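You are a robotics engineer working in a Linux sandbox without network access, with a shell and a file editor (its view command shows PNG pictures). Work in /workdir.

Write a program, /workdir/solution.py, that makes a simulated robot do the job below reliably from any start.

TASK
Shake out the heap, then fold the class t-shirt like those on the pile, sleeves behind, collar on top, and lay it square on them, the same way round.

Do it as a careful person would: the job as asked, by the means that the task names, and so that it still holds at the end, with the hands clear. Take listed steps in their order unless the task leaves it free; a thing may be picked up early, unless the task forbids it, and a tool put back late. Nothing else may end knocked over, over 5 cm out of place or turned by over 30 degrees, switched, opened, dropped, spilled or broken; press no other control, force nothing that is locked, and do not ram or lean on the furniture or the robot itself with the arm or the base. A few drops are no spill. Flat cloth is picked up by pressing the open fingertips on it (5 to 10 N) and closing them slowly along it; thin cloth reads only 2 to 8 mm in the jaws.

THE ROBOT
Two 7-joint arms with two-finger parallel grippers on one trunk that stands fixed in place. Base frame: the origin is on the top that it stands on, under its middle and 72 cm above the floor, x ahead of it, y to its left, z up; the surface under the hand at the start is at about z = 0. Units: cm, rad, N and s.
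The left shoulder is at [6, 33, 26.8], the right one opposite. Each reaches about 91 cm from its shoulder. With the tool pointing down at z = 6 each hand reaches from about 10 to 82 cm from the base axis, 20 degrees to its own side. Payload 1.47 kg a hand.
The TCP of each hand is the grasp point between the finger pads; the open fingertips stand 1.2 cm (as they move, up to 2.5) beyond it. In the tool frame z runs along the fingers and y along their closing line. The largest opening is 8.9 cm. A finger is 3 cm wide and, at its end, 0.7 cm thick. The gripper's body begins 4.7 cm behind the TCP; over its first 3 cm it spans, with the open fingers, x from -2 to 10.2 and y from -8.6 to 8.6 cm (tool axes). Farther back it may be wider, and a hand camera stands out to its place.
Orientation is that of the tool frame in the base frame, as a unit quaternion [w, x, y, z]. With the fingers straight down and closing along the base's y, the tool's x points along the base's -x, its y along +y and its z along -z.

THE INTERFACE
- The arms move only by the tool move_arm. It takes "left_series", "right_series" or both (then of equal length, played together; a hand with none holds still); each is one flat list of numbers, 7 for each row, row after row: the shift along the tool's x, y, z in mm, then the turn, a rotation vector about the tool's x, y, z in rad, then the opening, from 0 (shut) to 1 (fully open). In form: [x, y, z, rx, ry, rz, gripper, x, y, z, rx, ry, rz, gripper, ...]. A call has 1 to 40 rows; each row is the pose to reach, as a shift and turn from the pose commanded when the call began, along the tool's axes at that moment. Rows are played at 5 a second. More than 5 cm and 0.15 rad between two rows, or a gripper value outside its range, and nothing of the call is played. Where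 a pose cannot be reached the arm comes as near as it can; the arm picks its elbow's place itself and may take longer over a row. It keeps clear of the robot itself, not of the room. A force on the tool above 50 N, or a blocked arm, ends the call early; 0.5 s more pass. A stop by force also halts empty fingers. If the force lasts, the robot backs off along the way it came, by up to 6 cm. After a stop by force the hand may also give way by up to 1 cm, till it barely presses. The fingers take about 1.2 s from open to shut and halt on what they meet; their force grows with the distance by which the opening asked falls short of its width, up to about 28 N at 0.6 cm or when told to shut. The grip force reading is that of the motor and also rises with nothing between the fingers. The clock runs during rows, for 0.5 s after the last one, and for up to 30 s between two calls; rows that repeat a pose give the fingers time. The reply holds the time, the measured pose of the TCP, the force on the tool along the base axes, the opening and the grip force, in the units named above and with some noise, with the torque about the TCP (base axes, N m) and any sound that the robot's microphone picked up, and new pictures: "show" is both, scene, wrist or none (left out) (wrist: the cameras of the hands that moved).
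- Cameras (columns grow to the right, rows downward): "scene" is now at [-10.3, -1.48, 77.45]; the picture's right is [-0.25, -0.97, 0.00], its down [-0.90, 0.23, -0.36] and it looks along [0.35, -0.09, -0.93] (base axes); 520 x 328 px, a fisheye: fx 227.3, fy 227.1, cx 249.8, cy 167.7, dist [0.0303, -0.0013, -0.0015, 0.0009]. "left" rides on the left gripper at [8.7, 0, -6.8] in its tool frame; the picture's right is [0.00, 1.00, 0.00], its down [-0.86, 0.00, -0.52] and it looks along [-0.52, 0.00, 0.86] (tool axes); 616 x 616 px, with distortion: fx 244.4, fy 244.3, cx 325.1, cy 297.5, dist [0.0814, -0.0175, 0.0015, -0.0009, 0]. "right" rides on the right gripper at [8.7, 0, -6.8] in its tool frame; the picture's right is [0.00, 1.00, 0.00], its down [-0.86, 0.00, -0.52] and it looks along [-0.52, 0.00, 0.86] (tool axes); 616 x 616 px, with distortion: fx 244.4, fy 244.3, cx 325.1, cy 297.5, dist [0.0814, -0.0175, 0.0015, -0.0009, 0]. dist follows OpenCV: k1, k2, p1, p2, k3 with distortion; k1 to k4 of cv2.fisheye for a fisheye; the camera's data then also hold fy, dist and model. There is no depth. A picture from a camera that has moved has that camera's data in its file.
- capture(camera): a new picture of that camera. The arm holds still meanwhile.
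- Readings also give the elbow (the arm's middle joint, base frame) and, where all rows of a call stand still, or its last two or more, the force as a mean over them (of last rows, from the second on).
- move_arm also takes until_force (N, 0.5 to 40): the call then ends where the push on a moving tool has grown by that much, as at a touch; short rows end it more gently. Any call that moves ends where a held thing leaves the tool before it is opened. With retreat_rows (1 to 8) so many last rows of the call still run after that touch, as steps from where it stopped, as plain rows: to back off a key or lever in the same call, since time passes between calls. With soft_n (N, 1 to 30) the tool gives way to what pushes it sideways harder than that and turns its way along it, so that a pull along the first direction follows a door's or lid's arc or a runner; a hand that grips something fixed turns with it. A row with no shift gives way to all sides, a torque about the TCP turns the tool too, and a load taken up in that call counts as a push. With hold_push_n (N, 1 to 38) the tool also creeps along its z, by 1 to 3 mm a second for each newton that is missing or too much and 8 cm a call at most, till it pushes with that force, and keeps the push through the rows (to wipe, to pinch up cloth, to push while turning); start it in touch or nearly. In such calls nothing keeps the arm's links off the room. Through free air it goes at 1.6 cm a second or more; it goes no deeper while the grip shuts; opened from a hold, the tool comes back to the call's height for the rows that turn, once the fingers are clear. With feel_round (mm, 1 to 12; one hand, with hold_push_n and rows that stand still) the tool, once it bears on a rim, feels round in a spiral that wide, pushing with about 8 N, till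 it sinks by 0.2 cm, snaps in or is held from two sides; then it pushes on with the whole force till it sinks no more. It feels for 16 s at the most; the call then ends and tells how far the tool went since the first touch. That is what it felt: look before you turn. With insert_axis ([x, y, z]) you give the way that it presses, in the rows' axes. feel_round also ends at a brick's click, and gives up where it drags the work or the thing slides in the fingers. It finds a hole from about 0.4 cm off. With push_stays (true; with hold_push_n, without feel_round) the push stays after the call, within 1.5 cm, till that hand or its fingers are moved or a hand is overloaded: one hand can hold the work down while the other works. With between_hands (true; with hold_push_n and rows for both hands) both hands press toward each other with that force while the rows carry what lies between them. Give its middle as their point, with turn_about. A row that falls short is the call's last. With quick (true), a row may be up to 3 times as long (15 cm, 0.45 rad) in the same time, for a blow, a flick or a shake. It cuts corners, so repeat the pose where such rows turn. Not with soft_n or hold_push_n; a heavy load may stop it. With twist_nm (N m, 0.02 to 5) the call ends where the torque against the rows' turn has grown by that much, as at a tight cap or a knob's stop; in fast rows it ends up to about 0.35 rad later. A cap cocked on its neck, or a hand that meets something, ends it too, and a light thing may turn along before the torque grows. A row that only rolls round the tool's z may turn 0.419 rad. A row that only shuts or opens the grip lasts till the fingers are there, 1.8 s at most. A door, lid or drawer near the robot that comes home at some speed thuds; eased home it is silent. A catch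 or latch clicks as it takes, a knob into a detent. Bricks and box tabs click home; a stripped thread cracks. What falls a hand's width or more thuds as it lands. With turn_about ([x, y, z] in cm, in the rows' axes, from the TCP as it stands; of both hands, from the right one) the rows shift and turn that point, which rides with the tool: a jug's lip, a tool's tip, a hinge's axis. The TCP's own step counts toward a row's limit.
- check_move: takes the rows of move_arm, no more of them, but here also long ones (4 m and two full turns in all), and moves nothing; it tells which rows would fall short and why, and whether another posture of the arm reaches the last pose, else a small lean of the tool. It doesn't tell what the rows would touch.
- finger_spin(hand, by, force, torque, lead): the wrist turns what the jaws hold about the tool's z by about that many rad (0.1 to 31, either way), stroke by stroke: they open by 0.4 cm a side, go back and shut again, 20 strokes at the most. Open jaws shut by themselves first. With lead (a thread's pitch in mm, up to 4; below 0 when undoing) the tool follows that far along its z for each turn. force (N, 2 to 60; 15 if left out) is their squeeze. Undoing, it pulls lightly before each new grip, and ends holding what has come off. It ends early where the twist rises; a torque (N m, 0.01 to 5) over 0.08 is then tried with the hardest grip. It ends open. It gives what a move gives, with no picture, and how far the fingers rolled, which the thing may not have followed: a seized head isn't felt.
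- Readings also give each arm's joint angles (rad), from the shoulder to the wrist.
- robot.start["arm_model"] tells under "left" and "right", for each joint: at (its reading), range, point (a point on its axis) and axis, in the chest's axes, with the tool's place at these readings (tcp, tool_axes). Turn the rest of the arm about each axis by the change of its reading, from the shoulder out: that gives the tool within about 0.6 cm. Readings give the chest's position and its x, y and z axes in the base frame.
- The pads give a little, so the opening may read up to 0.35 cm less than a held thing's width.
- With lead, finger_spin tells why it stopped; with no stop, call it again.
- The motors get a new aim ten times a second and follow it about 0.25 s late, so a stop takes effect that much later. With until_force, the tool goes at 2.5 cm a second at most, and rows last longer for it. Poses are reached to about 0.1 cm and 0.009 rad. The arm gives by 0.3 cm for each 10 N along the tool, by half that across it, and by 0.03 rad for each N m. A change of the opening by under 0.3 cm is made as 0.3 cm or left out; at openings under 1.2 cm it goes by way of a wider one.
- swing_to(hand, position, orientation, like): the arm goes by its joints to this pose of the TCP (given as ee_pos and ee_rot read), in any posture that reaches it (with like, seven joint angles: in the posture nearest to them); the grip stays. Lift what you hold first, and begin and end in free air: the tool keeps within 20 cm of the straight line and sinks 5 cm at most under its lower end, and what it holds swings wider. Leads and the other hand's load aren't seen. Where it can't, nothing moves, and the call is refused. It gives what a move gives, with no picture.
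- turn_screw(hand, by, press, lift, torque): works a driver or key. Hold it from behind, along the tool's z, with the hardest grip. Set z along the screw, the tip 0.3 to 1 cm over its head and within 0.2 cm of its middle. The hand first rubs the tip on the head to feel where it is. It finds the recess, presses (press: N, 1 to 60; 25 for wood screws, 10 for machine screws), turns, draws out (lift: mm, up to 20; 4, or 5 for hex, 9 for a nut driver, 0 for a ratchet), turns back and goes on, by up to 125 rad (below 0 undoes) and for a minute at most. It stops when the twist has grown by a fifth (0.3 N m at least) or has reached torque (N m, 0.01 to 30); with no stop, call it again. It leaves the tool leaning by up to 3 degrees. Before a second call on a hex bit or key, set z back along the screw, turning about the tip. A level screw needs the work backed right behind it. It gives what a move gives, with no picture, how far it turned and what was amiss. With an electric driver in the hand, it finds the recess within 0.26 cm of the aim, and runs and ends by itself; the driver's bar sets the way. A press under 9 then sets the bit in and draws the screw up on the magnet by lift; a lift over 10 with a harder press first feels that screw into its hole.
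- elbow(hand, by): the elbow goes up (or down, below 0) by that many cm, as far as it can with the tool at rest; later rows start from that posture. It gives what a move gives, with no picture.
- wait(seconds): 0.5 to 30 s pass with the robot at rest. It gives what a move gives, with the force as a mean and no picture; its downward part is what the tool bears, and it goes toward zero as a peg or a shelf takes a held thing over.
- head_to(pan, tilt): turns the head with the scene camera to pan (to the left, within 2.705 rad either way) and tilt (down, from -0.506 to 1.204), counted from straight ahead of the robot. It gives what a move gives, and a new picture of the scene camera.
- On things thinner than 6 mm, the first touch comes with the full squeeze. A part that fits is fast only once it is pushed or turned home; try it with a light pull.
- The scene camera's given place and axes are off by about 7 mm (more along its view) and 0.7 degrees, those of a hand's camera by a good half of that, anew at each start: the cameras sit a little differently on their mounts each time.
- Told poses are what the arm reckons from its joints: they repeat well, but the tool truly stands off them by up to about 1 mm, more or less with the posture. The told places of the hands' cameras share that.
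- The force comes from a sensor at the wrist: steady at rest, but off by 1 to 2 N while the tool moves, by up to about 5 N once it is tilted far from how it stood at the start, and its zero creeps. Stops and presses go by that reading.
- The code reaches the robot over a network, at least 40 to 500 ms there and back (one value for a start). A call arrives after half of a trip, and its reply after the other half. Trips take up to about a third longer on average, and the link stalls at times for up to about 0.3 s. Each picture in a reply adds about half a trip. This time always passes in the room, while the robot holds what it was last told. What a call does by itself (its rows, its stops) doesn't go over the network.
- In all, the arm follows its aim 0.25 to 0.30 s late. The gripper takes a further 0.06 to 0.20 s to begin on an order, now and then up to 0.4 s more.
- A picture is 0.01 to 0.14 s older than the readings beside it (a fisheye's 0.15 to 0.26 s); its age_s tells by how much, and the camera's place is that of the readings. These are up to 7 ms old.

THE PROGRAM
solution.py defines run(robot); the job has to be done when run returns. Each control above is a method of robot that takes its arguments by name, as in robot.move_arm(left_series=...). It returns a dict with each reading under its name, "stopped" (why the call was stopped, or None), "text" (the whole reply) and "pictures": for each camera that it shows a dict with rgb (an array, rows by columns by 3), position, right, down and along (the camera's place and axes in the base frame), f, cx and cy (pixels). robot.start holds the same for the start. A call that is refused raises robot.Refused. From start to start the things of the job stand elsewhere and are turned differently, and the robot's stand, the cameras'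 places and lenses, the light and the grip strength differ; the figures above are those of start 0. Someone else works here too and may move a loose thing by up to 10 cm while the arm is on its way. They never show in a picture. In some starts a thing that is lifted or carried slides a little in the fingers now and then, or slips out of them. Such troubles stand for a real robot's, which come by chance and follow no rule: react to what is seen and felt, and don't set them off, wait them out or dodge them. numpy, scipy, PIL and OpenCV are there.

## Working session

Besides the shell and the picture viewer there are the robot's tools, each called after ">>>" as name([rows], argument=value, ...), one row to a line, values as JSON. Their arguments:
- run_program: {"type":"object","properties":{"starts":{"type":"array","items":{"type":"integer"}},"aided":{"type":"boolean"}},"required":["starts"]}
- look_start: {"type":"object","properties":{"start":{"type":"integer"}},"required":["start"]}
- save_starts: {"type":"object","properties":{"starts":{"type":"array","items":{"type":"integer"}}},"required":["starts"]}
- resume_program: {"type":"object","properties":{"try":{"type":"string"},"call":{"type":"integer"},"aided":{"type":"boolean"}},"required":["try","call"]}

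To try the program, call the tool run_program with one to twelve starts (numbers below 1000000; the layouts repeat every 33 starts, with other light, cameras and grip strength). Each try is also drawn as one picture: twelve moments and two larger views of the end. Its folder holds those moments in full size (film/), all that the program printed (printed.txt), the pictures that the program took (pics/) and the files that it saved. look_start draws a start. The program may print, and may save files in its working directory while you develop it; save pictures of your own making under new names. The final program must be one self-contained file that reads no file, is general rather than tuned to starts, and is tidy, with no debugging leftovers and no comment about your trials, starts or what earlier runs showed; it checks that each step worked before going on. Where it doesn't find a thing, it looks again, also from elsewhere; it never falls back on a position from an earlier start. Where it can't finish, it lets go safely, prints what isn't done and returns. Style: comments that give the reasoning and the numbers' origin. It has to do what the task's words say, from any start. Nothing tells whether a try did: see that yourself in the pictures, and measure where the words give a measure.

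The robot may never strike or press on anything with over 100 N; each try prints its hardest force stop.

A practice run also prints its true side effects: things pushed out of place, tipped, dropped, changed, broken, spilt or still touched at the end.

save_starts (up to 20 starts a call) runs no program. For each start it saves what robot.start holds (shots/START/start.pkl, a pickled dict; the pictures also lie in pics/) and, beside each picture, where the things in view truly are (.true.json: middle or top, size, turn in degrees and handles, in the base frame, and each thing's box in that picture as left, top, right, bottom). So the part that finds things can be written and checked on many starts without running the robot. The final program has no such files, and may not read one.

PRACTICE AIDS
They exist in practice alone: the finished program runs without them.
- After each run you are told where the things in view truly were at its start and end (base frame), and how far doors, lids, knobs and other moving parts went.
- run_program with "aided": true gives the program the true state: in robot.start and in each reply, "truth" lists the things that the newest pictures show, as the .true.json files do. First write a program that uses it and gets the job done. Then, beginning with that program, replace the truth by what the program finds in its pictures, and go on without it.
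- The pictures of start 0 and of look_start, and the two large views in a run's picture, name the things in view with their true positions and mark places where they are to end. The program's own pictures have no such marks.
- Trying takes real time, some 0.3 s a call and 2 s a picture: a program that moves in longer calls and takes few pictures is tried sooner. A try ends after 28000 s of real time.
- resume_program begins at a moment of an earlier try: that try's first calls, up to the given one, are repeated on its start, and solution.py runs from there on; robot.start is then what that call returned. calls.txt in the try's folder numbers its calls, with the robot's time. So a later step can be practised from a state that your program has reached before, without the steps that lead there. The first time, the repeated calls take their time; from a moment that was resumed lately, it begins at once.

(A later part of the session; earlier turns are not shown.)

```bash
cd /workdir; cat src/c_room.py src/d_hands.py
```

```text
# ---------------------------------------------------------------- the robot's bulk

# From the arm model: shoulder to elbow, elbow to wrist, and the wrist's offset from the hand's axis.
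UPPER_ARM, FOREARM, WRIST_OFFSET = 29.8, 35.1, 7.6
# Balls (tool axes, radius) that cover the fingers, the gripper's body, the camera and the flange.
HAND_BALLS = np.array([[0, 0, -1, 2.6], [0, 4.6, -7.5, 3.4], [0, -4.6, -7.5, 3.4], [7.5, 0, -7.5, 3.6], [0, 3, -13, 4.2],
                       [0, -3, -13, 4.2], [5, 0, -12, 3.4], [0, 0, -19, 5.0], [0, 0, -24.7, 5.2]])
# The head stands on a post, a bar along x some 10 cm up, and a thin mast that leans back.
MAST_BALLS = np.array([[0, 0, 3, 4.8]] + [[x, 0, 9.5, 3.3] for x in (-8.5, -4, 0, 4.6)]
                      + [[-1 - 0.22 * (z - 11.5), 0, z, 2.4] for z in range(14, 72, 4)] + [[-16, 0, 79, 9]])
POST_RADIUS, PEDESTAL_RADIUS = 4.3, 6.5
# Parts of an arm's balls: the hand, all that swings about, the part round the shoulder, the pedestal.
ON_HAND, SWINGING, ON_BASE, ON_PEDESTAL, ELBOW = slice(0, 9), slice(0, 15), slice(15, None), slice(-3, None), 13


def wrist(hand, q):
    """The wrist's middle: it lies beside the hand's axis, toward the shoulder."""
    end, down = flange(q), fingers(q)
    outward = at_height(along(bearing(hand, end)), 0)
    return end - WRIST_OFFSET * unit(outward - down * np.sum(outward * down, -1, keepdims=True))


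def elbow_up(hand, place):
    """The upper arm's slope and the elbow's inner angle, with the elbow up and the wrist at a place."""
    off = place - SHOULDER[hand]
    span = np.linalg.norm(off, axis=-1) + 1e-9
    bend = np.arccos(np.clip((UPPER_ARM ** 2 + span ** 2 - FOREARM ** 2) / (2 * UPPER_ARM * span), -1, 1))
    inner = np.arccos(np.clip((UPPER_ARM ** 2 + FOREARM ** 2 - span ** 2) / (2 * UPPER_ARM * FOREARM), -1, 1))
    return np.arcsin(off[..., 2] / span) + bend, inner


def upright_joints(hand, q):
    """The joint angles with the arm in one upright plane; the constants are the links' cranks."""
    slope, inner = elbow_up(hand, wrist(hand, q))
    shoulder, elbow, angle = np.pi / 2 - slope - 0.177, np.pi - inner + 0.4, bearing(hand, flange(q))
    pitch = np.pi - elbow - shoulder - q[LEAN] @ along(angle)
    return [float(joint) for joint in (-SIDES[hand] * angle, shoulder, 0, elbow, 0, pitch, SIDES[hand] * roll(hand, q))]


def arm_balls(hand, q):
    """Balls (x, y, z, radius) over an arm with its elbow up."""
    (tcp, axes), shoulder, joint = tool_frame(q), SHOULDER[hand], wrist(hand, q)
    outward, slope = along(bearing(hand, joint)), elbow_up(hand, joint)[0]
    elbow = shoulder + UPPER_ARM * at_height(outward * np.cos(slope)[..., None], np.sin(slope))
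    aside = at_height(left_of(outward), 0)
    links = [joint + (elbow - joint) * t for t in (0, 0.25, 0.5, 0.75, 1)] + [elbow + (shoulder - elbow) / 3]
    # The shoulder's housing bulges to the sides.
    links += [shoulder + (elbow - shoulder) * t + aside * b for t, b in ((1 / 3, 5), (1 / 3, -5), (0, 3.5), (0, -3.5))]
    links += [np.broadcast_to(at_height(shoulder, z), tcp.shape) for z in (17, 9, 2)]
    radii = np.r_[HAND_BALLS[:, 3], 5.5, 5.5, 6, 6, 7, 7, [7.5] * 4, [PEDESTAL_RADIUS] * 3]
    middles = np.concatenate([tcp[..., None, :] + HAND_BALLS[:, :3] @ np.swapaxes(axes, -1, -2), np.stack(links, -2)], -2)
    return np.concatenate([middles, np.broadcast_to(radii[:, None], middles.shape[:-1] + (1,))], -1).astype(np.float32)


def gap(balls, others):
    """The least distance between two sets of balls."""
    a, b = balls[..., :3], np.swapaxes(others[..., :3], -1, -2).astype(np.float32)
    squares = np.sum(a * a, -1, keepdims=True) + np.sum(b * b, -2, keepdims=True) - 2 * (a @ b)
    return ((np.sqrt(np.abs(squares)) - others[..., None, :, 3].astype(np.float32)).min(-1) - balls[..., 3]).min(-1)


def reaching(hand, q):
    """The poses with the fingers swung outward where the upright hand would not get that far."""
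    lack = np.linalg.norm(wrist(hand, q) - SHOULDER[hand], axis=-1) - (UPPER_ARM + FOREARM - 6)
    tilt = np.clip(lack / 20, 0, np.interp(q[..., Z], [1, 10], [0.25, 0.7]))  # 1 rad gains about 20 cm
    return changed(q, lean=q[..., LEAN] + tilt[..., None] * along(bearing(hand, q)))


# ---------------------------------------------------------------- the table

def is_cloth(colours):
    """The shirts are teal, with far less red than green; wood, robot and print have more."""
    return colours[..., 0] < -0.25


class Table:
    """The table's top as a rectangle, and which of its sides have something higher beside them."""

    OVERHANG = 3.0  # a counter's slab may stand out over the table by about 2 cm

    def __init__(self, views):
        """views: (picture of the head camera, balls of the robot as it stood)."""
        grid = Grid((0, 0), 110, 1.0)
        points = at_height(grid.xy, 0)
        # The robot stands on the table, so the strips beside its mast show the table's colour.
        sample = (np.abs(grid.xy[..., 0]) < 12) & (np.abs(np.abs(grid.xy[..., 1]) - 15) < 6)
        wood, shown, bright = (np.zeros(sample.shape) for _ in range(3))
        for pic, balls in views:
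            colours, seen = log_colours(pic, points)
            seen &= ~behind(pic["position"], points, balls) & ~ndimage.binary_dilation(is_cloth(colours), iterations=3)
            if np.count_nonzero(sample & seen) < 30:
                continue
            off = colours - np.median(colours[sample & seen], 0)
            wood += seen & np.all(np.abs(off) < [0.07, 0.1, 0.45], -1)
            bright += seen & (off[..., 2] > -0.2)
            shown += seen
        known = shown > 0
        labels, _ = ndimage.label(ndimage.binary_opening(wood > 0.4 * shown, np.ones((3, 3))))
        places, is_top = grid.xy[known], (np.isin(labels, labels[sample]) & (labels > 0))[known]
        angle = max(np.arange(0, np.pi / 2, 0.05), key=lambda a: self.fit(places[::5], is_top[::5], a)[0])
        angle = max(angle + np.arange(-0.04, 0.045, 0.008), key=lambda a: self.fit(places, is_top, a)[0])
        self.normals = along(angle + np.arange(4) * np.pi / 2)
        self.limits = self.fit(places, is_top, angle)[1]
        self.walls = []
        beyond = places @ self.normals.T - self.limits
        for side in range(4):
            abreast, out = np.delete(beyond, side, 1).max(1) < -3, beyond[:, side]
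            # Floor and cupboard fronts are dark. A higher top is bright, and from the head it
            # appears some 15 cm farther out than it stands.
            band = abreast & (out > 12) & (out < 30)
            if band.any() and np.mean(bright[known][band] > 0) > 0.7:
                self.walls.append(side)
                # Only a narrow dark gap parts it from the table, and its colour may be much the same.
                for back in np.arange(-10, 0, 0.5):
                    strip = abreast & (np.abs(out - back) < 0.5)
                    if np.count_nonzero(strip) > 15 and is_top[strip].mean() < 0.55:
                        self.limits[side] += back
                        break

    @staticmethod
    def fit(places, is_top, angle):
        """The sides, one after the other, go where they take in most table and least else."""
        out = places @ along(angle + np.arange(4) * np.pi / 2).T
        votes, limits = np.where(is_top, 1.0, -1.0), np.full(4, 28.0)
        for side in list(range(4)) * 2:
            inside = np.all(np.delete(out - limits, side, 1) < 0, 1)
            sums = np.cumsum(np.histogram(out[inside, side], np.arange(0, 150, 0.5), weights=votes[inside])[0])
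            limits[side] = 0.5 * (np.argmax(sums) + 1)
        return votes[np.all(out < limits, 1)].sum(), limits

    def inside(self, xy):
        """Distance to the nearest edge, below zero off the table."""
        return (self.limits - np.asarray(xy)[..., :2] @ self.normals.T).min(-1)

    def onto(self, xy):
        """The nearest place where the fingertips still stand on the table."""
        return xy - np.maximum(xy @ self.normals.T - self.limits + 2, 0) @ self.normals

    def from_walls(self, xy):
        distances = self.limits - self.OVERHANG - np.asarray(xy)[..., :2] @ self.normals.T
        return distances[..., self.walls].min(-1, initial=99.0)


# ---------------------------------------------------------------- finding room

class Frame:
    """A place and heading on the table, or arrays of them; local points are (ahead, to the left, up)."""

    def __init__(self, origin, angle):
        self.origin, self.angle = np.asarray(origin, float)[..., :2], np.asarray(angle, float)

    def __getitem__(self, which):
        return Frame(self.origin[which], self.angle[which])

    def place(self, local):
        local = np.asarray(local, float)
        spread = (...,) + (None,) * (local.ndim - 1) + (slice(None),)
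        ahead = along(self.angle)[spread]
        xy = self.origin[spread] + ahead * local[..., :1] + left_of(ahead) * local[..., 1:2]
        return xy if local.shape[-1] == 2 else at_height(xy, local[..., 2])

    def local(self, xy):
        off, ahead = np.asarray(xy, float)[..., :2] - self.origin, along(self.angle)
        return np.stack([off @ ahead, off @ left_of(ahead)], -1)

    def ways(self, local):
        """The hands' local ways in the base frame."""
        turned = Frame(0 * self.origin, self.angle)
        return {h: facing(h, pose(self.place(way[:, TIP]), way[:, TURN] + self.angle[..., None],
                                  turned.place(way[:, LEAN]), way[:, OPENING])) for h, way in local.items()}


class Pile:
    """The top of the pile; its frame lies in the middle and heads toward the collar."""

    def __init__(self, frame, length, width, height):
        self.frame, self.length, self.width, self.height = frame, length, width, height

    def outside(self, xy):
        """Distance from the pile's outline, below zero over the pile."""
        off = np.abs(self.frame.local(xy)) - [self.length / 2, self.width / 2]
        return np.linalg.norm(np.maximum(off, 0), axis=-1) + np.minimum(off.max(-1), 0)

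    def hides(self, eye, points):
        """Which points lie under or behind the pile, seen from the eye; its lower shirts may stand out 1 cm."""
        rays = (eye - points) / (eye[2] - points[..., 2:])
        return np.any([self.outside(points + rays * np.maximum(z - points[..., 2:], 0)) < 1.2
                       for z in np.linspace(0, self.height, 4)], 0)


class Room:
    """Margins in cm: above zero, a hand or a piece of cloth has room where it is to go."""

    def __init__(self, table):
        self.table, self.pile = table, None

    def for_arm(self, hand, q, balls):
        radius, bottom = balls[..., 3], balls[..., 2] - balls[..., 3]
        # Over a wall the edge is free from 22 cm up; farther in, things may stand up to 42 cm.
        wall = self.table.from_walls(balls) - radius + np.interp(bottom, [20, 24, 34, 40, 44], [0, 10, 15, 16, 60])
        below = bottom
        if self.pile:
            beside, above = np.maximum(self.pile.outside(balls), 0), np.maximum(balls[..., 2] - self.pile.height, 0)
            below = np.minimum(below, np.hypot(beside, above) - radius)
        joint = wrist(hand, q)
        span, inward = np.linalg.norm(joint - SHOULDER[hand], axis=-1), -SIDES[hand] * bearing(hand, joint)
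        return [wall[..., SWINGING].min(-1), below[..., 1:ON_HAND.stop].min(-1),
                gap(balls[..., ON_HAND, :], MAST_BALLS), gap(balls[..., ON_HAND.stop:SWINGING.stop, :], MAST_BALLS),
                gap(balls[..., ON_HAND, :], balls[..., ON_BASE.start + 2:, :]) + 1,
                # The wrist keeps 2.5 cm short of a stretched arm, and the elbow folds no nearer than 10.5 cm.
                np.minimum(UPPER_ARM + FOREARM - 2.5 - span, span - 10.5),
                # The first joint ends at 3.05 rad, and the arm gets behind the robot on the mast's side only.
                30 * np.minimum(2.95 - inward, 1.6 + inward),
                20 * (2.85 - np.abs(roll(hand, q))),  # the last joint's range
                20 * (1.2 - np.linalg.norm(q[..., LEAN], axis=-1))]

    def for_arms(self, ways):
        """The margins of each kind, along the last axis; a hand that is left out counts as parked."""
        balls = {h: arm_balls(h, way) for h, way in ways.items()}
        margins = [margin for h, way in ways.items() for margin in self.for_arm(h, way, balls[h])]
        for h in ways:
            parked = np.array([[*SHOULDER[OTHER[h]][:2], z, r] for z, r in ((5, 7), (16, 7), (27, 11), (37, 12))])
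            margins.append(gap(balls[h][..., SWINGING, :], balls.get(OTHER[h], parked)) - 1.5)  # move_arm's own distance
        return np.stack(np.broadcast_arrays(*margins), -1)

    def for_sliding(self, xy):
        """Cloth that is pushed along flat keeps on the table and off the walls, the robot's feet and the pile."""
        margins = [self.table.from_walls(xy) + Table.OVERHANG - 1, self.table.inside(xy) + 2,
                   np.linalg.norm(xy, axis=-1) - POST_RADIUS, self.pile.outside(xy) - 0.5]
        return np.minimum.reduce(margins + [np.linalg.norm(xy - SHOULDER[h][:2], axis=-1) - PEDESTAL_RADIUS for h in HANDS])

    def for_hanging(self, xy):
        """Hanging cloth also meets the bar under the mast, and it swings."""
        from_bar = np.hypot(xy[..., 0] - np.clip(xy[..., 0], -7.5, 3.5), xy[..., 1]) - 4.5
        margins = [self.table.from_walls(xy) + Table.OVERHANG - 1, self.pile.outside(xy) - 4,
                   np.minimum(from_bar, 4 * from_bar)]  # the bar is narrow, but cloth cannot pass through it
        return np.minimum.reduce(margins + [np.linalg.norm(xy - SHOULDER[h][:2], axis=-1) - 7 for h in HANDS])

    def for_laying(self, xy):
        return np.minimum(self.for_hanging(xy), self.table.inside(xy) + 1)

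    def for_stage(self, frames, options):
        """The best margin among options, each {hand: local way}."""
        return np.max([self.for_arms({h: reaching(h, way) for h, way in frames.ways(option).items()}).min((-1, -2))
                       for option in options], 0)

    def best_frame(self, fit, heart, stages, middle, within, cost, enough=4.0):
        """Where a piece of work has most room at least cost; its local point heart lies near middle.

        fit gives the cloth's margin for frames; each stage is a list of options for the hands.
        """
        def rate(frames):
            penalty, margin = cost(frames), np.minimum(fit(frames), enough)
            for count, options in zip([1000] + [300] * len(stages), stages):
                keep = np.argsort(penalty - margin, kind="stable")[:count]
                frames, penalty = frames[keep], penalty[keep]
                margin = np.minimum(margin[keep], self.for_stage(frames, options))
            order = np.argsort(penalty - margin, kind="stable")
            return frames[order], margin[order]

        def spread(middles, angles, shifts, turns):
            off = np.stack(np.meshgrid(shifts, shifts, turns, indexing="ij"), -1).reshape(-1, 3)
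< truncated lines 265-299 >
...n(amounts)), np.eye(len(amounts))])

    amounts = optimize.least_squares(lambda a: np.r_[lack(bent(a)).ravel(), a], np.zeros(knots * len(moves)),
                                     slopes, max_nfev=14, ftol=0.02).x
    return dict(zip(ways, bent(amounts))), float(np.sum(amounts ** 2) / knots)


# ---------------------------------------------------------------- the hands at work

PINCH_SPAN = 3.0
# How readily a pose gives way (see ease): at a pinch both fingertips have to meet the cloth together.
AT_PINCH, WITH_CLOTH, IN_THE_AIR = (0, 0, 0.12, 0.15, 0.04), (0, 0, 0.3, 0.35, 0.3), (4, 4, 0.6, 0.3, 0.3)


class Setback(Exception):
    """A step has not worked; the job goes on from what is then seen."""


def from_pinch(count):
    """The give of a way that begins with a pinch."""
    return np.array([AT_PINCH] + [WITH_CLOTH] * (count - 1))


def at_row(ways, rows):
    return {h: way[rows] for h, way in ways.items()}


def joined(*parts):
    return {h: np.vstack([part[h] for part in parts]) for h in parts[0]}


def crossed(ways):
    """Whether, seen from above, one arm passes over the other anywhere on these ways."""
    if len(ways) < 2:
        return False
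    ends = {h: way[:, :2] for h, way in ways.items()}
    sides = [[np.sum(left_of(ends[h] - SHOULDER[h][:2]) * (p - ends[h]), -1) for p in (ends[OTHER[h]], SHOULDER[OTHER[h]][:2])]
             for h in HANDS]
    return bool(np.any(np.all(np.prod(sides, 1) < 0, 0)))


class Hands(Arms):
    def __init__(self, robot):
        super().__init__(robot)
        self.room, self.holding = None, set()

    def arrived(self, ways):
        return all(np.linalg.norm((self.where(h) - np.atleast_2d(way)[-1])[TIP]) < 2 for h, way in ways.items())

    def move(self, ways, **options):
        """Like go, and makes sure that the hands arrived and still hold what they held."""
        self.straighten(*ways)
        went = self.go(ways, **options)
        if went and not self.arrived(ways) and self.straighten(*ways):  # a joint was at its end
            went = self.go({h: np.atleast_2d(way)[-1] for h, way in ways.items()}, **options)
        self.check_grips()
        if "until_force" not in options and not (went and self.arrived(ways)):
            raise Setback(self.now["stopped"] or "a hand fell short of where it was sent")

    def check_grips(self):
        lost = {h for h in self.holding if self.width(h) < 0.08}  # one layer reads 0.2 cm
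        self.holding -= lost
        if lost:
            raise Setback(f"the cloth is not in the {' and '.join(sorted(lost))} hand")

    def margins(self, ways):
        return self.room.for_arms({**{h: self.where(h) for h in self.holding}, **ways})

    def choose(self, options, costs=0.0, give=WITH_CLOTH, enough=2.0, tries=4, margins=None):
        """Of options, each {hand: way}, the one with most room for least cost, eased where it needs it.

        Returns its number, its ways and its room.
        """
        def rate(ways):
            rooms = np.minimum(margins(ways).min(-1), enough)
            return rooms.min() + rooms.mean(), rooms.min()

        margins = margins or self.margins
        rolled = [sum(abs(way[0, TURN] - self.where(h)[TURN]) for h, way in option.items()) for option in options]
        costs = np.add(costs, 0.1 * np.array(rolled)) + [2.5 * crossed(option) for option in options]
        scores, rooms = np.transpose([rate(option) for option in options])
        k = np.argmax(scores - costs)
        best = (scores[k] - costs[k], k, options[k], rooms[k])
        # Easing wins back most of the room that an option lacks, so its cost counts for more.
        for k in np.argsort(costs - 0.3 * scores)[:tries]:
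            if 2 * enough - costs[k] > best[0] + 0.5:
                ways, price = ease(options[k], margins, give, enough)
                score, room = rate(ways)
                if score - price - costs[k] > best[0]:
                    best = (score - price - costs[k], k, ways, room)
        return best[1:]

    def parked(self, hand):
        """Folded up beside its own shoulder, on the side where the hand is now."""
        angle = SIDES[hand] * (0.2 if abs(bearing(hand, flange(self.where(hand)))) < np.pi / 2 else -2.8)
        return pose(at_height(SHOULDER[hand][:2] + 24 * along(angle), 43), angle, opening=PINCH_SPAN)

    @staticmethod
    def route(hand, start, goal, height, level=0.0, tucked=None, passing=None):
        """Corners of a way up to height, across at level and down: poses with (bearing, radius) for (x, y).

        tucked is the radius, and passing the roll, at which the hand goes between its pedestal and the mast.
        """
        keys = np.array([start] * 4 + [goal] * 4)
        off = flange(keys)[:, :2] - SHOULDER[hand][:2]
        keys[:, 0], keys[:, 1], keys[:, TURN] = heading(off), np.linalg.norm(off, axis=1), roll(hand, keys)
        keys[1:7, Z] = np.maximum(keys[1:7, Z], height)
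        keys[3:5, Z] = np.maximum(keys[3:5, Z], level)
        if tucked:
            keys[2:6, 1], keys[2:6, Z], keys[2:6, LEAN] = tucked, np.maximum(keys[2:6, Z], 29), 0
            keys[3:5, TURN] = keys[3:5, TURN] if passing is None else passing
        # The farther out, the lower the hand must be held.
        highest = np.sqrt(np.maximum(60 ** 2 - (keys[:, 1] - WRIST_OFFSET) ** 2, 150)) + 27 * (1 + fingers(keys)[:, 2])
        keys[1:7, Z] = np.minimum(keys[:, Z], highest)[1:7]
        return keys

    @staticmethod
    def rows_through(routes):
        """The routes as ways with about 5 cm or 0.3 rad from row to row."""
        keys = np.array(list(routes.values()))
        legs = np.diff(keys, axis=1)
        radius = np.maximum(keys[:, 1:, 1], keys[:, :-1, 1])
        needs = [np.sqrt((legs[..., 0] * radius) ** 2 + legs[..., 1] ** 2 + legs[..., Z] ** 2) / 5, np.abs(legs[..., 0]) / 0.25,
                 np.abs(legs[..., 0] + legs[..., TURN]) / 0.3, np.linalg.norm(legs[..., LEAN], axis=-1) / 0.15]
        counts = np.ceil(np.max(needs, (0, 1)) - 0.02)
        times = np.concatenate([[0]] + [leg + np.arange(1, count + 1) / count for leg, count in enumerate(counts)] + [[7]])
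        ways = {}
        for hand, route in routes.items():
            rows = resampled(route, times)
            angle, radius = rows[:, 0].copy(), rows[:, 1:2].copy()
            rows[:, :2] = 0
            rows[:, :2] = SHOULDER[hand][:2] + radius * along(angle) - flange(rows)[:, :2]
            ways[hand] = changed(rows, turn=rows[:, TURN] + angle)
        return ways

    def find_way(self, starts, goals, height):
        """The way with most room for the hands in goals, and how much less it has than it could."""
        still = {h: q for h, q in starts.items() if h not in goals}
        ends = self.room.for_arms({**still, **{h: np.array([starts[h], goals[h]]) for h in goals}}).min()
        enough, found = min(ends, 2.0), []  # no way has more room than its ends
        tucks = [(hands, radius, passing) for hands in {*((h,) for h in goals), tuple(goals)}
                 for radius, passing in ((21.0, None), (18.0, None), (19.0, -np.pi / 2), (19.0, np.pi / 2))]
        for level, (hands, *tuck) in [(z, ((), None)) for z in (0, 21, 32, 42)] + [(z, t) for z in (29, 41) for t in sorted(tucks, key=str)]:
            ways = self.rows_through({h: self.route(h, starts[h], goals[h], height, level, *tuck * (h in hands)) for h in goals})
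            margins = self.room.for_arms({**still, **ways}).min(-1)
            if margins.min() > enough - 0.5:
                return ways, 0.0
            found.append((np.sum(np.maximum(enough - margins, 0) ** 2), margins.min(), ways))
        best = max((entry[1:] for entry in found), key=lambda entry: entry[0])
        for _, _, seed in sorted(found, key=lambda entry: entry[0])[:3]:
            lows = np.array([way[:, Z] for way in seed.values()])
            count = lows.shape[1]
            # The ends stay where they are, a hand near the table goes straight up or down, and none sinks.
            from_ends = np.minimum(np.arange(count), count - 2 - np.arange(count))
            free = np.clip(from_ends / 3, 0, 1) * np.clip(lows.min(0) / 10, 0, 1)

            def margins(ways):
                sunk = [way[..., Z] - np.minimum(low, height) + 2 for way, low in zip(ways.values(), lows)]
                return np.concatenate([self.room.for_arms({**still, **ways}), np.stack(sunk, -1)], -1)

            ways = ease(seed, margins, np.outer(free, IN_THE_AIR), 2.0)[0]
            best = max(best, (margins(ways).min(), ways), key=lambda entry: entry[0])
            if best[0] > enough - 1:
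                break
        return best[1], enough - best[0]

    def travel(self, goals, height=9.0):
        """Takes hands to poses by a way that has room; an empty hand with nothing to do is parked."""
        goals = dict(goals)
        for idle in set(HANDS) - set(goals) - self.holding:
            if np.linalg.norm((self.parked(idle) - self.where(idle))[TIP]) > 1:
                goals[idle] = self.parked(idle)
        if all(np.linalg.norm((q - self.where(h))[[0, 1, TURN]] * [1, 1, 10]) < 2 for h, q in goals.items()):
            height = 0.0
        orders = [[goals]] if goals else [[]]
        if len(goals) == 2:
            # In turn; or one of them makes way for the other first.
            orders += [[{h: goals[h]}, {OTHER[h]: goals[OTHER[h]]}] for h in HANDS]
            orders += [[{h: self.parked(h)}, {OTHER[h]: goals[OTHER[h]]}, {h: goals[h]}] for h in HANDS if h not in self.holding]
        best = (np.inf, [])
        for order in orders:
            places, lack, legs = {h: self.where(h) for h in HANDS}, 0.0, []
            for part in order:
                ways, short = self.find_way(places, part, height)
                places.update(part)
                lack = max(lack, short, -self.room.for_arms(places).min() * (part is not order[-1]))
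                legs.append(ways)
                if lack > best[0]:
                    break
            best = min(best, (lack, legs), key=lambda entry: entry[0])
            if best[0] < 1.2:
                break
        if best[0] > 3.5:
            raise Setback("there is no room for the hands to pass")
        for ways in best[1]:
            self.follow(ways)

    def follow(self, ways):
        """Plays ways from their second row on, in parts of 0.9 rad round the arms' bases, so that they stay upright."""
        rounds = np.max([np.cumsum(np.abs(np.diff(bearing(h, flange(way))))) for h, way in ways.items()], 0)
        high = np.flatnonzero(np.min([way[:, Z] for way in ways.values()], 0) > 8)
        stops = {*(np.flatnonzero(np.diff(rounds // 0.9)) + 1), len(rounds)}
        if len(high) and high[-1] > 0 and rounds[-1] % 0.9 > 0.4:
            stops.add(high[-1])
        first = 0
        for stop in sorted(stops):
            self.move({h: way[first + 1:stop + 1] for h, way in ways.items()}, step=8, quick=True)
            first = stop

    def straighten(self, *hands):
        """Rows turn the third joint along with the first, till the elbow lies on its side; this sets it up again."""
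        before = self.now
        for hand in hands:
            q = self.where(hand)
            upright = upright_joints(hand, q)
            try:
                if np.linalg.norm(self.now[hand + "_elbow"] - arm_balls(hand, q)[ELBOW, :3]) > 5:
                    self.call("elbow", hand=hand, by=30)
                # A swing also takes joints back from their ends, but the tool strays by some cm on the way.
                clear = q[Z] > 7 and np.linalg.norm((q - self.where(OTHER[hand]))[TIP]) > 24
                if clear and np.abs(np.subtract(self.now[hand + "_joint angles"], upright))[[0, 2, 4]].max() > 0.9:
                    self.call("swing_to", hand=hand, position=self.now[hand + "_ee_pos"],
                              orientation=self.now[hand + "_ee_rot"], like=upright)
            except self.robot.Refused:
                pass
        return self.now is not before

    def touch_down(self, poses):
        """Sets the fingertips on the cloth: on the table its height is known, on the pile it is felt for."""
        unsure = max(q[Z] for q in poses.values()) > 2
        self.travel({h: q + pose((5 if unsure else 0.3) * UP) for h, q in poses.items()}, height=14 if unsure else 9)
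        for hand in poses if unsure else ():
            self.move({hand: poses[hand] - pose(2 * UP)}, until_force=3)
        self.straighten(*poses)

    def pinch(self, poses, span=PINCH_SPAN, inward=None):
        """Presses the open fingertips on the cloth with 7 N and closes them slowly along it.

        A hand that comes up empty tries once more, wider, and a little toward the place inward if there is one.
        """
        for _ in range(2):
            self.touch_down({h: changed(q, opening=span) for h, q in poses.items()})
            openings = np.r_[span, span, np.arange(span - 0.7, 0.8, -0.7), 0]
            self.play({h: changed(self.where(h), opening=openings) for h in poses}, hold_push_n=7)
            self.holding |= set(poses)
            empty = [h for h in poses if self.width(h) < 0.08]
            if not empty:
                return
            self.let_go(*empty, rise=3.0, span=span)
            poses = {h: poses[h] + (0 if inward is None else pose(at_height(1.5 * unit(inward - poses[h][:2]), 0))) for h in empty}
            span += 1
        raise Setback("the fingers do not get hold of the cloth")

    def stretch(self, ways):
        """Draws the hands apart to the ways' first poses; returns the ways, narrowed if the cloth got taut before.

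        A pull of 4 N tells that, and is well below what tears it out of a pinch.
        """
        self.move(at_row(ways, 0), until_force=4)
        if self.now["stopped"]:
            wanted, got = ((poses["left"] - poses["right"])[..., TIP] for poses in (ways, {h: self.where(h) for h in HANDS}))
            inward = pose(unit(wanted) * (np.linalg.norm(wanted[0]) + 1.5 - np.linalg.norm(got)) / 2)
            ways = {h: ways[h] - s * inward for h, s in SIDES.items()}
            self.move(at_row(ways, 0))
        return ways

    def let_go(self, *hands, rise=8.0, span=PINCH_SPAN):
        """Opens the fingers and draws them back along their length, or straight up where that has more room."""
        self.holding -= set(hands)
        if hands:
            now = {h: changed(self.where(h), opening=span) for h in hands}
            options = [{h: np.array([q, q + pose(rise * (UP * upward - fingers(q) * (1 - upward)))]) for h, q in now.items()}
                       for upward in (0, 1)]
            self.move(self.choose(options, [0, 0.2], tries=0)[1])

    def shake(self, direction):
        """Three jerks of 7 cm to each side, each with a drop of 4 cm."""
        jerks = [at_height(7 * s * direction, -dip) for s, dip in ((1, 0), (-1, 4), (1, 0), (-1, 4), (1, 0), (0, 0), (0, 0))]
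        self.play({h: self.where(h) + pose(jerks) for h in self.holding}, quick=True)
        self.check_grips()
```

```bash
cd /workdir; cat src/e_eyes.py src/f_open.py
```

```text
# ---------------------------------------------------------------- looking about

def patch(back, front, half):
    """Points over a rectangle in a frame."""
    return np.array([(a, b) for a in np.linspace(back, front, 7) for b in np.linspace(-half, half, 7)])


class Eyes(Hands):
    def __init__(self, robot):
        super().__init__(robot)
        self.last_seen = None

    def in_the_way(self, *hands):
        """The mast below the head, the arms' pedestals and these arms, with 1.5 cm for the model's error."""
        arms = [arm_balls(h, self.where(h)) + [0, 0, 0, 1.5] if h in hands else arm_balls(h, self.where(h))[ON_PEDESTAL]
                for h in HANDS]
        return np.concatenate(arms + [MAST_BALLS[MAST_BALLS[:, 2] < 58]])

    def look_round(self):
        """Three pictures with the head bent down as far as it goes cover the whole table."""
        pans = (2.2, 0.0, -2.2) if self.now["head pan, tilt"][0] > 0 else (-2.2, 0.0, 2.2)
        pictures = {pan: self.call("head_to", pan=pan, tilt=1.2)["pictures"]["scene"] for pan in pans}
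        return [(pictures[pan], self.in_the_way(*HANDS)) for pan in (0.0, -2.2, 2.2)]

    def cloth_on_table(self, sights):
        """The points of every piece of cloth that the head's pictures show on the table, but for a known pile."""
        view = View(sights, (0, 0), height=3.0, half=84.0, cell=0.5, pile=self.room.pile)
        return [view.grid.xy[piece] for piece in view.pieces(self.room.table.inside(view.grid.xy) > -4)]

    def viewpoint(self, points, hands, level=0.0):
        """The hand, and its pose, whose camera shows most of points; and the share that it shows."""
        points, middle, best = at_height(points, level), points.mean(0), (-np.inf, None, None, 0.0)
        shifts = np.r_[[[0, 0]], 7 * along(QUARTERS), 14 * along(QUARTERS + np.pi / 4), 21 * along(QUARTERS)]
        poses = np.array([pose(at_height(middle + shift - 3 * along(turn), z + level), turn, opening=PINCH_SPAN)
                          for shift in shifts for z in (23, 33) for turn in np.arange(8) * np.pi / 4])
        forward = along(poses[:, TURN])
        eyes = poses[:, TIP] + at_height(8.7 * forward, 6.8 + FINGER)
        rays = points - eyes[:, None]
        ahead = np.sum(rays[..., :2] * forward[:, None], -1) / -rays[..., 2]
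        aside = np.sum(rays[..., :2] * left_of(forward)[:, None], -1) / -rays[..., 2]
        in_field = (ahead < 0.34) & (ahead > -0.66) & (np.abs(aside) < 0.9)  # tangents of the field above the fingers
        slant = np.hypot(ahead, aside).mean(1)
        blocks = self.in_the_way(*self.holding)
        for hand in hands:
            now, own = self.where(hand), facing(hand, poses[:, None])[:, 0]
            cost = (0.15 * slant + 0.002 * own[:, Z] + 0.01 * np.abs(own - now)[:, TURN]
                    + 0.0005 * np.linalg.norm((own - now)[:, TIP], axis=1))
            usable = np.flatnonzero(self.margins({hand: own}).min(-1) > 1.5)
            for k in usable[np.argsort(cost[usable] - in_field[usable].mean(1))][:25]:
                share = np.mean(in_field[k] & ~behind(eyes[k], points, blocks))
                if share - cost[k] > best[0]:
                    best = (share - cost[k], hand, own[k], share)
        return best[1:]

    def photograph(self, hand, q):
        self.travel({hand: q})
        return self.picture(hand)

    def look(self, expected, level=0.5, whole=True, needed=True):
        """The shirt from above, near the expected points, as a View with its mask and points."""
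        sights, wanted, middle, pile = [], expected, expected.mean(0), self.room.pile
        for _ in range(3):
            hand, q, share = self.viewpoint(wanted, [h for h in HANDS if h not in self.holding])
            if share < 0.3 and (sights or not hand):
                break
            sights.append((self.photograph(hand, q), self.in_the_way(OTHER[hand])))
            view = View(sights, middle, level, half=40.0, pile=pile)
            pieces = view.pieces(self.room.table.inside(view.grid.xy) > -8)
            if not pieces and not needed:
                return None
            if not pieces:
                raise Setback("the shirt is not where it was expected")
            nearness = np.exp(-np.sum((view.grid.xy - middle) ** 2, -1) / 400)
            view.mask = max(pieces, key=lambda piece: nearness[piece].sum())
            view.points, view.picture = view.grid.xy[view.mask], view.grid.xy[view.orange() & view.mask]
            self.last_seen = view.points[::len(view.points) // 200 + 1]
            # Where the cloth runs out of the picture, another one is taken.
            beyond = (ndimage.distance_transform_edt(~view.mask) < 3) & ~view.seen & (pile.outside(view.grid.xy) > 2.5)
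            if not whole or view.area(beyond) < 2:
                break
            wanted = view.grid.xy[(ndimage.distance_transform_edt(~beyond) < 16) & ~view.seen][::40]
        if not sights:
            raise Setback("no hand can be brought over the shirt")
        return view

    def measure_pile(self, points):
        """Two pictures a hand's width apart: the top lies at the height where they agree."""
        for _ in range(3):
            middle = points.mean(0)
            hand, q, _ = self.viewpoint(middle + 14 * along(np.arange(12) * np.pi / 6), HANDS, level=3.0)
            if not hand:
                return None
            first = self.photograph(hand, q)
            steps = [{hand: q + pose([at_height(9 * along(angle), 0)])} for angle in q[TURN] + QUARTERS[1::2]]
            second = self.photograph(hand, self.choose(steps, tries=0)[1][hand][0])
            spots = Grid(middle, 7.0, 0.2).xy

            def agreement(z):
                a, b = (log_colours(pic, at_height(spots, z))[0].reshape(-1, 3) for pic in (first, second))
                return np.corrcoef((a - a.mean(0)).ravel(), (b - b.mean(0)).ravel())[0, 1]

            height = max(np.arange(1, 16, 0.2), key=agreement)
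            view = View([(first, ())], middle, height)
            pieces = view.pieces()
            if not pieces:
                return None
            mask = min(pieces, key=lambda piece: np.linalg.norm(view.grid.xy[piece].mean(0) - middle))
            points = view.grid.xy[mask]
            centre, angle, length, width = box(points)
            picture = view.orange() & mask
            if np.linalg.norm(centre - middle) < 5 and view.seen[ndimage.binary_dilation(mask, iterations=2)].all():
                if view.area(hull(mask)) < 0.88 * length * width or view.area(picture) < 8:
                    return None
                # The print is on the chest, so it lies toward the fold and away from the collar.
                if (view.grid.xy[picture].mean(0) - centre) @ along(angle) > 0:
                    angle += np.pi
                return Pile(Frame(centre, wrap(angle)), length, width, height)
        return None

    def survey(self):
        """Draws the arms in, then finds the table, the pile and the heap."""
        self.go({h: way[1:] for h, way in self.rows_through(
            {h: self.route(h, self.where(h), self.parked(h), 43) for h in HANDS}).items()}, step=8, quick=True)
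        self.straighten(*HANDS)
        sights = self.look_round()
        self.room = Room(Table(sights))
        pieces = self.cloth_on_table(sights)
        pieces.sort(key=lambda points: -len(points) / np.prod(box(points)[2:]))  # the pile is the squarest
        for k, points in enumerate(pieces):
            self.room.pile = self.measure_pile(points)
            if self.room.pile:
                self.last_seen = max(pieces[:k] + pieces[k + 1:], key=len)[::5]
                return
        raise Setback("no pile of folded shirts is to be seen")


# ---------------------------------------------------------------- opening the shirt out

# Tracks as (ahead, height) in a frame: what hangs is laid down behind hands that sink as fast as they advance.
DRAW = np.array([(-2.0, 47.0), (30.0, 12.0)])  # 50 cm: from a sleeve's tip to the far corner of the hem
DROP = np.array([(-2.0, 39.0), (32.0, 2.0)])  # a shirt taken just anywhere hangs 25 to 45 cm
SPREAD = np.array([(-2.0, 36.0), (28.0, 1.8)])  # 36 cm: from the sleeves' tips down to the hem
SPAN, HEM = 41.0, 27.0  # between pinches at the sleeves' tips, and at the hem's corners
INSET = 1.6  # a pinch lies this far inside the cloth's edge
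ON_CLOTH = 0.1  # the height of one layer
EIGHTHS = np.arange(8) * np.pi / 4
IN_OR_OUT = [(a, b) for a in (0, np.pi) for b in (0, np.pi)]
ANY_WAY = [(a, b) for a in QUARTERS for b in QUARTERS]


def beside(track, aside=0.0, turn=0.0):
    """A track as a local way."""
    return pose([(ahead, aside, z) for ahead, z in track], turn)


def abreast(track, half, side, turns):
    """Local ways of both hands, the left one on the given side; turns count from facing each other."""
    return {h: beside(track, s * side * half, turn - s * side * np.pi / 2) for (h, s), turn in zip(SIDES.items(), turns)}


def swing(start, goal):
    """Ways of two hands with cloth between them: they rise first, and their distance changes evenly."""
    shares, risen = np.array([0, 0.25, 0.5, 0.75, 1]), [0.5, 0.8, 1, 1, 1]
    spans = [(poses["left"] - poses["right"])[:2] for poses in (start, goal)]
    angles = heading(spans[0]) + shares * wrap(heading(spans[1]) - heading(spans[0]))
    halves = np.interp(shares, [0, 1], np.linalg.norm(spans, axis=1))[:, None] / 2 * along(angles)
    ways = {h: resampled([start[h], goal[h]], shares) for h in HANDS}
    middles = (ways["left"] + ways["right"])[:, :2] / 2
    return {h: changed(ways[h], tip=at_height(middles + s * halves, np.interp(risen, [0, 1], [start[h][Z], goal[h][Z]])))
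            for h, s in SIDES.items()}


class Opener(Eyes):
    def find_zone(self):
        """The middle of the widest free part of the table that both hands can work on."""
        grid = Grid((0, 0), 70, 2.0)
        free = self.room.for_laying(grid.xy) > 0
        for hand in HANDS:
            q = pose(at_height(grid.xy, 7), bearing(hand, grid.xy))
            free &= self.room.for_arms({hand: q}).min(-1) > -5
        return grid.xy[np.unravel_index(np.argmax(ndimage.distance_transform_edt(free)), free.shape)]

    def place_for(self, cloth, stages, cost=lambda frames: 0 * frames.angle, pinched=()):
        """The frame in the zone where cloth, given by local points, and the stages of the hands have most room.

        Cloth may hang a little over the table's edge, but not at the points that are to be pinched.
        """
        def fit(frames):
            firm = self.room.table.inside(frames.place(np.reshape(pinched, (-1, 2)))).min(-1, initial=99.0)
            return np.minimum(self.room.for_laying(frames.place(cloth)).min(-1) + 1, firm - 3)

        return self.room.best_frame(fit, cloth.mean(0), stages, self.zone, 20, cost)

    def plan_opening(self):
        self.zone = self.find_zone()
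        plans = []
        for side in (1, -1):
            stages = [[abreast(finer(SPREAD, 2), SPAN / 2, side, turns) for turns in IN_OR_OUT],
                      [abreast([(0, ON_CLOTH)], HEM / 2, side, turns) for turns in IN_OR_OUT]]
            plans.append((*self.place_for(np.r_[patch(-3, 14, 15), patch(14, 30, 22)], stages), side))
        frame, _, side = max(plans, key=lambda plan: plan[1])
        self.spreading = frame, side
        self.drawing = {}
        for hand, s in SIDES.items():
            # Best drawn toward the side where the hand will be when the shirt is spread.
            toward = frame.angle + s * side * np.pi / 2
            stages = [[{hand: beside(finer(DRAW, 2), turn=turn)} for turn in QUARTERS],
                      [{hand: beside(DRAW[1:], turn=turn), OTHER[hand]: beside([(-6, ON_CLOTH), (1, ON_CLOTH)], turn=other)}
                       for turn in QUARTERS[::2] for other in QUARTERS[1::2]]]
            self.drawing[hand] = self.place_for(patch(-9, 32, 8), stages, lambda frames: np.abs(wrap(frames.angle - toward)))[0]

    def grips(self, hand, tip, outward, inset=INSET):
        """One-pose ways that pinch a corner, each with a cost: the jaws take it best closing along the way out."""
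        place = self.room.table.onto(tip - inset * outward)
        moved, place = np.linalg.norm(tip - place) - inset, at_height([place], ON_CLOTH)
        return [(facing(hand, pose(place, heading(outward) + turn)), 1.2 * np.cos(turn) ** 2 + 0.5 * moved) for turn in EIGHTHS]

    def take_corner(self, corners, inward, inset=INSET, span=PINCH_SPAN):
        """Pinches one of the corners, the first if there is room, with a free hand; returns that hand."""
        options, costs = zip(*[({hand: way}, cost + 1.5 * rank) for hand in HANDS if hand not in self.holding
                               for rank, place in enumerate(corners) for way, cost in self.grips(hand, *place, inset)])
        _, ways, room = self.choose(options, costs, AT_PINCH)
        if room < -1:
            raise Setback("no hand has room at the shirt's corner")
        self.pinch(at_row(ways, 0), span, inward)
        return next(iter(ways))

    def take_corners(self, corners, inward):
        """Pinches a corner with each hand at once; False where there is no room for that."""
        options, costs = zip(*[({"left": left, "right": right}, left_cost + right_cost)
                               for left, left_cost in self.grips("left", *corners["left"])
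                               for right, right_cost in self.grips("right", *corners["right"])])
        _, ways, room = self.choose(options, costs, AT_PINCH)
        if room > -0.5:
            self.pinch(at_row(ways, 0), inward=inward)
        return room > -0.5

    def draw_out(self, hand, track):
        """Shakes the hanging shirt and lays it out lengthwise, so that what hung lowest lies farthest back."""
        frame, track = self.drawing[hand], np.vstack([(track[0, 0], DRAW[0, 1] + 2), finer(track, 4)])
        options = [frame.ways({hand: beside(track, turn=turn)}) for turn in EIGHTHS]
        # With its camera away from the far end, the hand leaves most room for the other one.
        way = self.choose(options, 0.5 * (1 - np.cos(EIGHTHS)))[1][hand]
        self.travel({hand: way[0]}, height=DRAW[0, 1] + 6)
        self.shake(along(frame.angle))
        self.move({hand: way[1:]})

    def take_diagonal(self, view):
        """What hangs lowest is a true corner; hung by that, the lowest is the corner diagonally across."""
        angle = box(view.points)[1]
        ends = [corner(view.points, along(angle + turn)) for turn in QUARTERS[[0, 2, 1, 3]]]
        hand = self.take_corner(ends, view.points.mean(0), inset=2.5, span=4.0)
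        self.draw_out(hand, DROP)
        for _ in range(3):
            frame, held = self.drawing[hand], self.where(hand)
            if held[Z] > DROP[1, 1] + 2:
                self.move({hand: changed(held, tip=frame.place([DROP[1, 0], 0, DROP[1, 1]]))})
            self.let_go(hand)
            view = self.look(frame.place(patch(0, 34, 10)))
            hand = self.take_corner([farthest(view.points, frame.place([60, 0]))], view.points.mean(0))
            self.draw_out(hand, DRAW)
            frame = self.drawing[hand]
            view = self.look(frame.place(patch(-12, 14, 9)), whole=False, needed=False)
            if view and frame.local(view.points)[:, 0].min() < 3:
                points = view.points[frame.local(view.points)[:, 0] < 15]
                self.take_corner([farthest(points, frame.place([40, 0]))], points.mean(0))
                return
        raise Setback("the shirt does not hang out to its full length")

    def spread(self):
        """Stretches the shirt between the hands, shakes it and lays it down; returns where they let go."""
        frame, side = self.spreading
        now = {h: self.where(h) for h in HANDS}
        apart = min(np.linalg.norm((now["left"] - now["right"])[:2]), SPAN - 7)
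        options = []
        for turns in ANY_WAY:
            wide = frame.ways(abreast(np.vstack([SPREAD[0] + 4, finer(SPREAD, 4)]), SPAN / 2, side, turns))
            slack = {h: changed(wide[h][0], tip=frame.place(way[0, TIP]))
                     for h, way in abreast(SPREAD[:1] + 4, apart / 2, side, turns).items()}
            options.append(joined(swing(now, slack), wide))
        costs = [0.3 * sum(abs(ways[h][-1, TURN] - now[h][TURN]) for h in HANDS) for ways in options]
        _, ways, room = self.choose(options, costs)
        if room < -2:
            raise Setback("there is no room to lift the shirt with both hands")
        self.move(at_row(ways, slice(5)))
        ways = self.stretch(at_row(ways, slice(5, None)))
        self.shake(along(frame.angle))
        self.move(at_row(ways, slice(1, None)))
        self.let_go(*HANDS)
        return {h: way[-1, :2] for h, way in ways.items()}

    @staticmethod
    def find_hem(points):
        """A straight edge of the hem's length with square corners, as a frame toward the collar and that length."""
        found = []
        for angle in np.arange(24) * np.pi / 12:
            corners = [corner(points, along(angle + s * 0.75 * np.pi))[0] for s in (1, -1)]
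            edge = Frame(np.mean(corners, 0), heading(corners[0] - corners[1]) - np.pi / 2)
            local, length = edge.local(points), np.linalg.norm(corners[0] - corners[1])
            if not HEM - 3 < length < HEM + 7 or local[:, 0].max() < 16:
                continue
            outline = [local[np.abs(local[:, 1] - b) < 1, 0].min(initial=9) for b in np.linspace(-0.42, 0.42, 9) * length]
            sides = [(s * local[np.abs(local[:, 0] - a) < 1, 1]).max(initial=0) - length / 2 for a in (3, 6, 9) for s in (1, -1)]
            if np.abs(outline).max() < 3 and np.abs(sides).max() < 4.5:
                found.append((np.abs(outline).mean() + np.abs(sides).mean() + 0.2 * abs(length - HEM - 3.5), edge, length))
        return min(found, key=lambda hem: hem[0])[1:] if found else None

    def open_out(self, view):
        """From any heap to a shirt whose hem lies straight; returns the view of it."""
        self.take_diagonal(view)
        frame, covered = self.spreading[0], 0.0
        for _ in range(4):
            held = self.spread()
            view = self.look(frame.place(patch(-5, 30, 21)))
            if self.find_hem(view.points):
                return view
            # Held by a sleeve and the far corner of the hem, the shirt trails its other sleeve,
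            # which lies nearer to the hem's corner: so the far end and that tip are the two sleeves.
            tip, middle = corner(view.points, -along(frame.angle)), view.points.mean(0)
            hand = max(held, key=lambda h: np.linalg.norm(held[h] - tip[0]))
            near = view.points[np.linalg.norm(view.points - held[hand], axis=1) < 6]
            opened, covered = view.area(view.mask) > 1.08 * covered, view.area(view.mask)
            if not (opened and len(near) and self.take_corners({hand: farthest(near, middle), OTHER[hand]: tip}, middle)):
                self.take_diagonal(view)
                covered = 0.0
        self.spread()
        return self.look(frame.place(patch(-5, 30, 21)))
```

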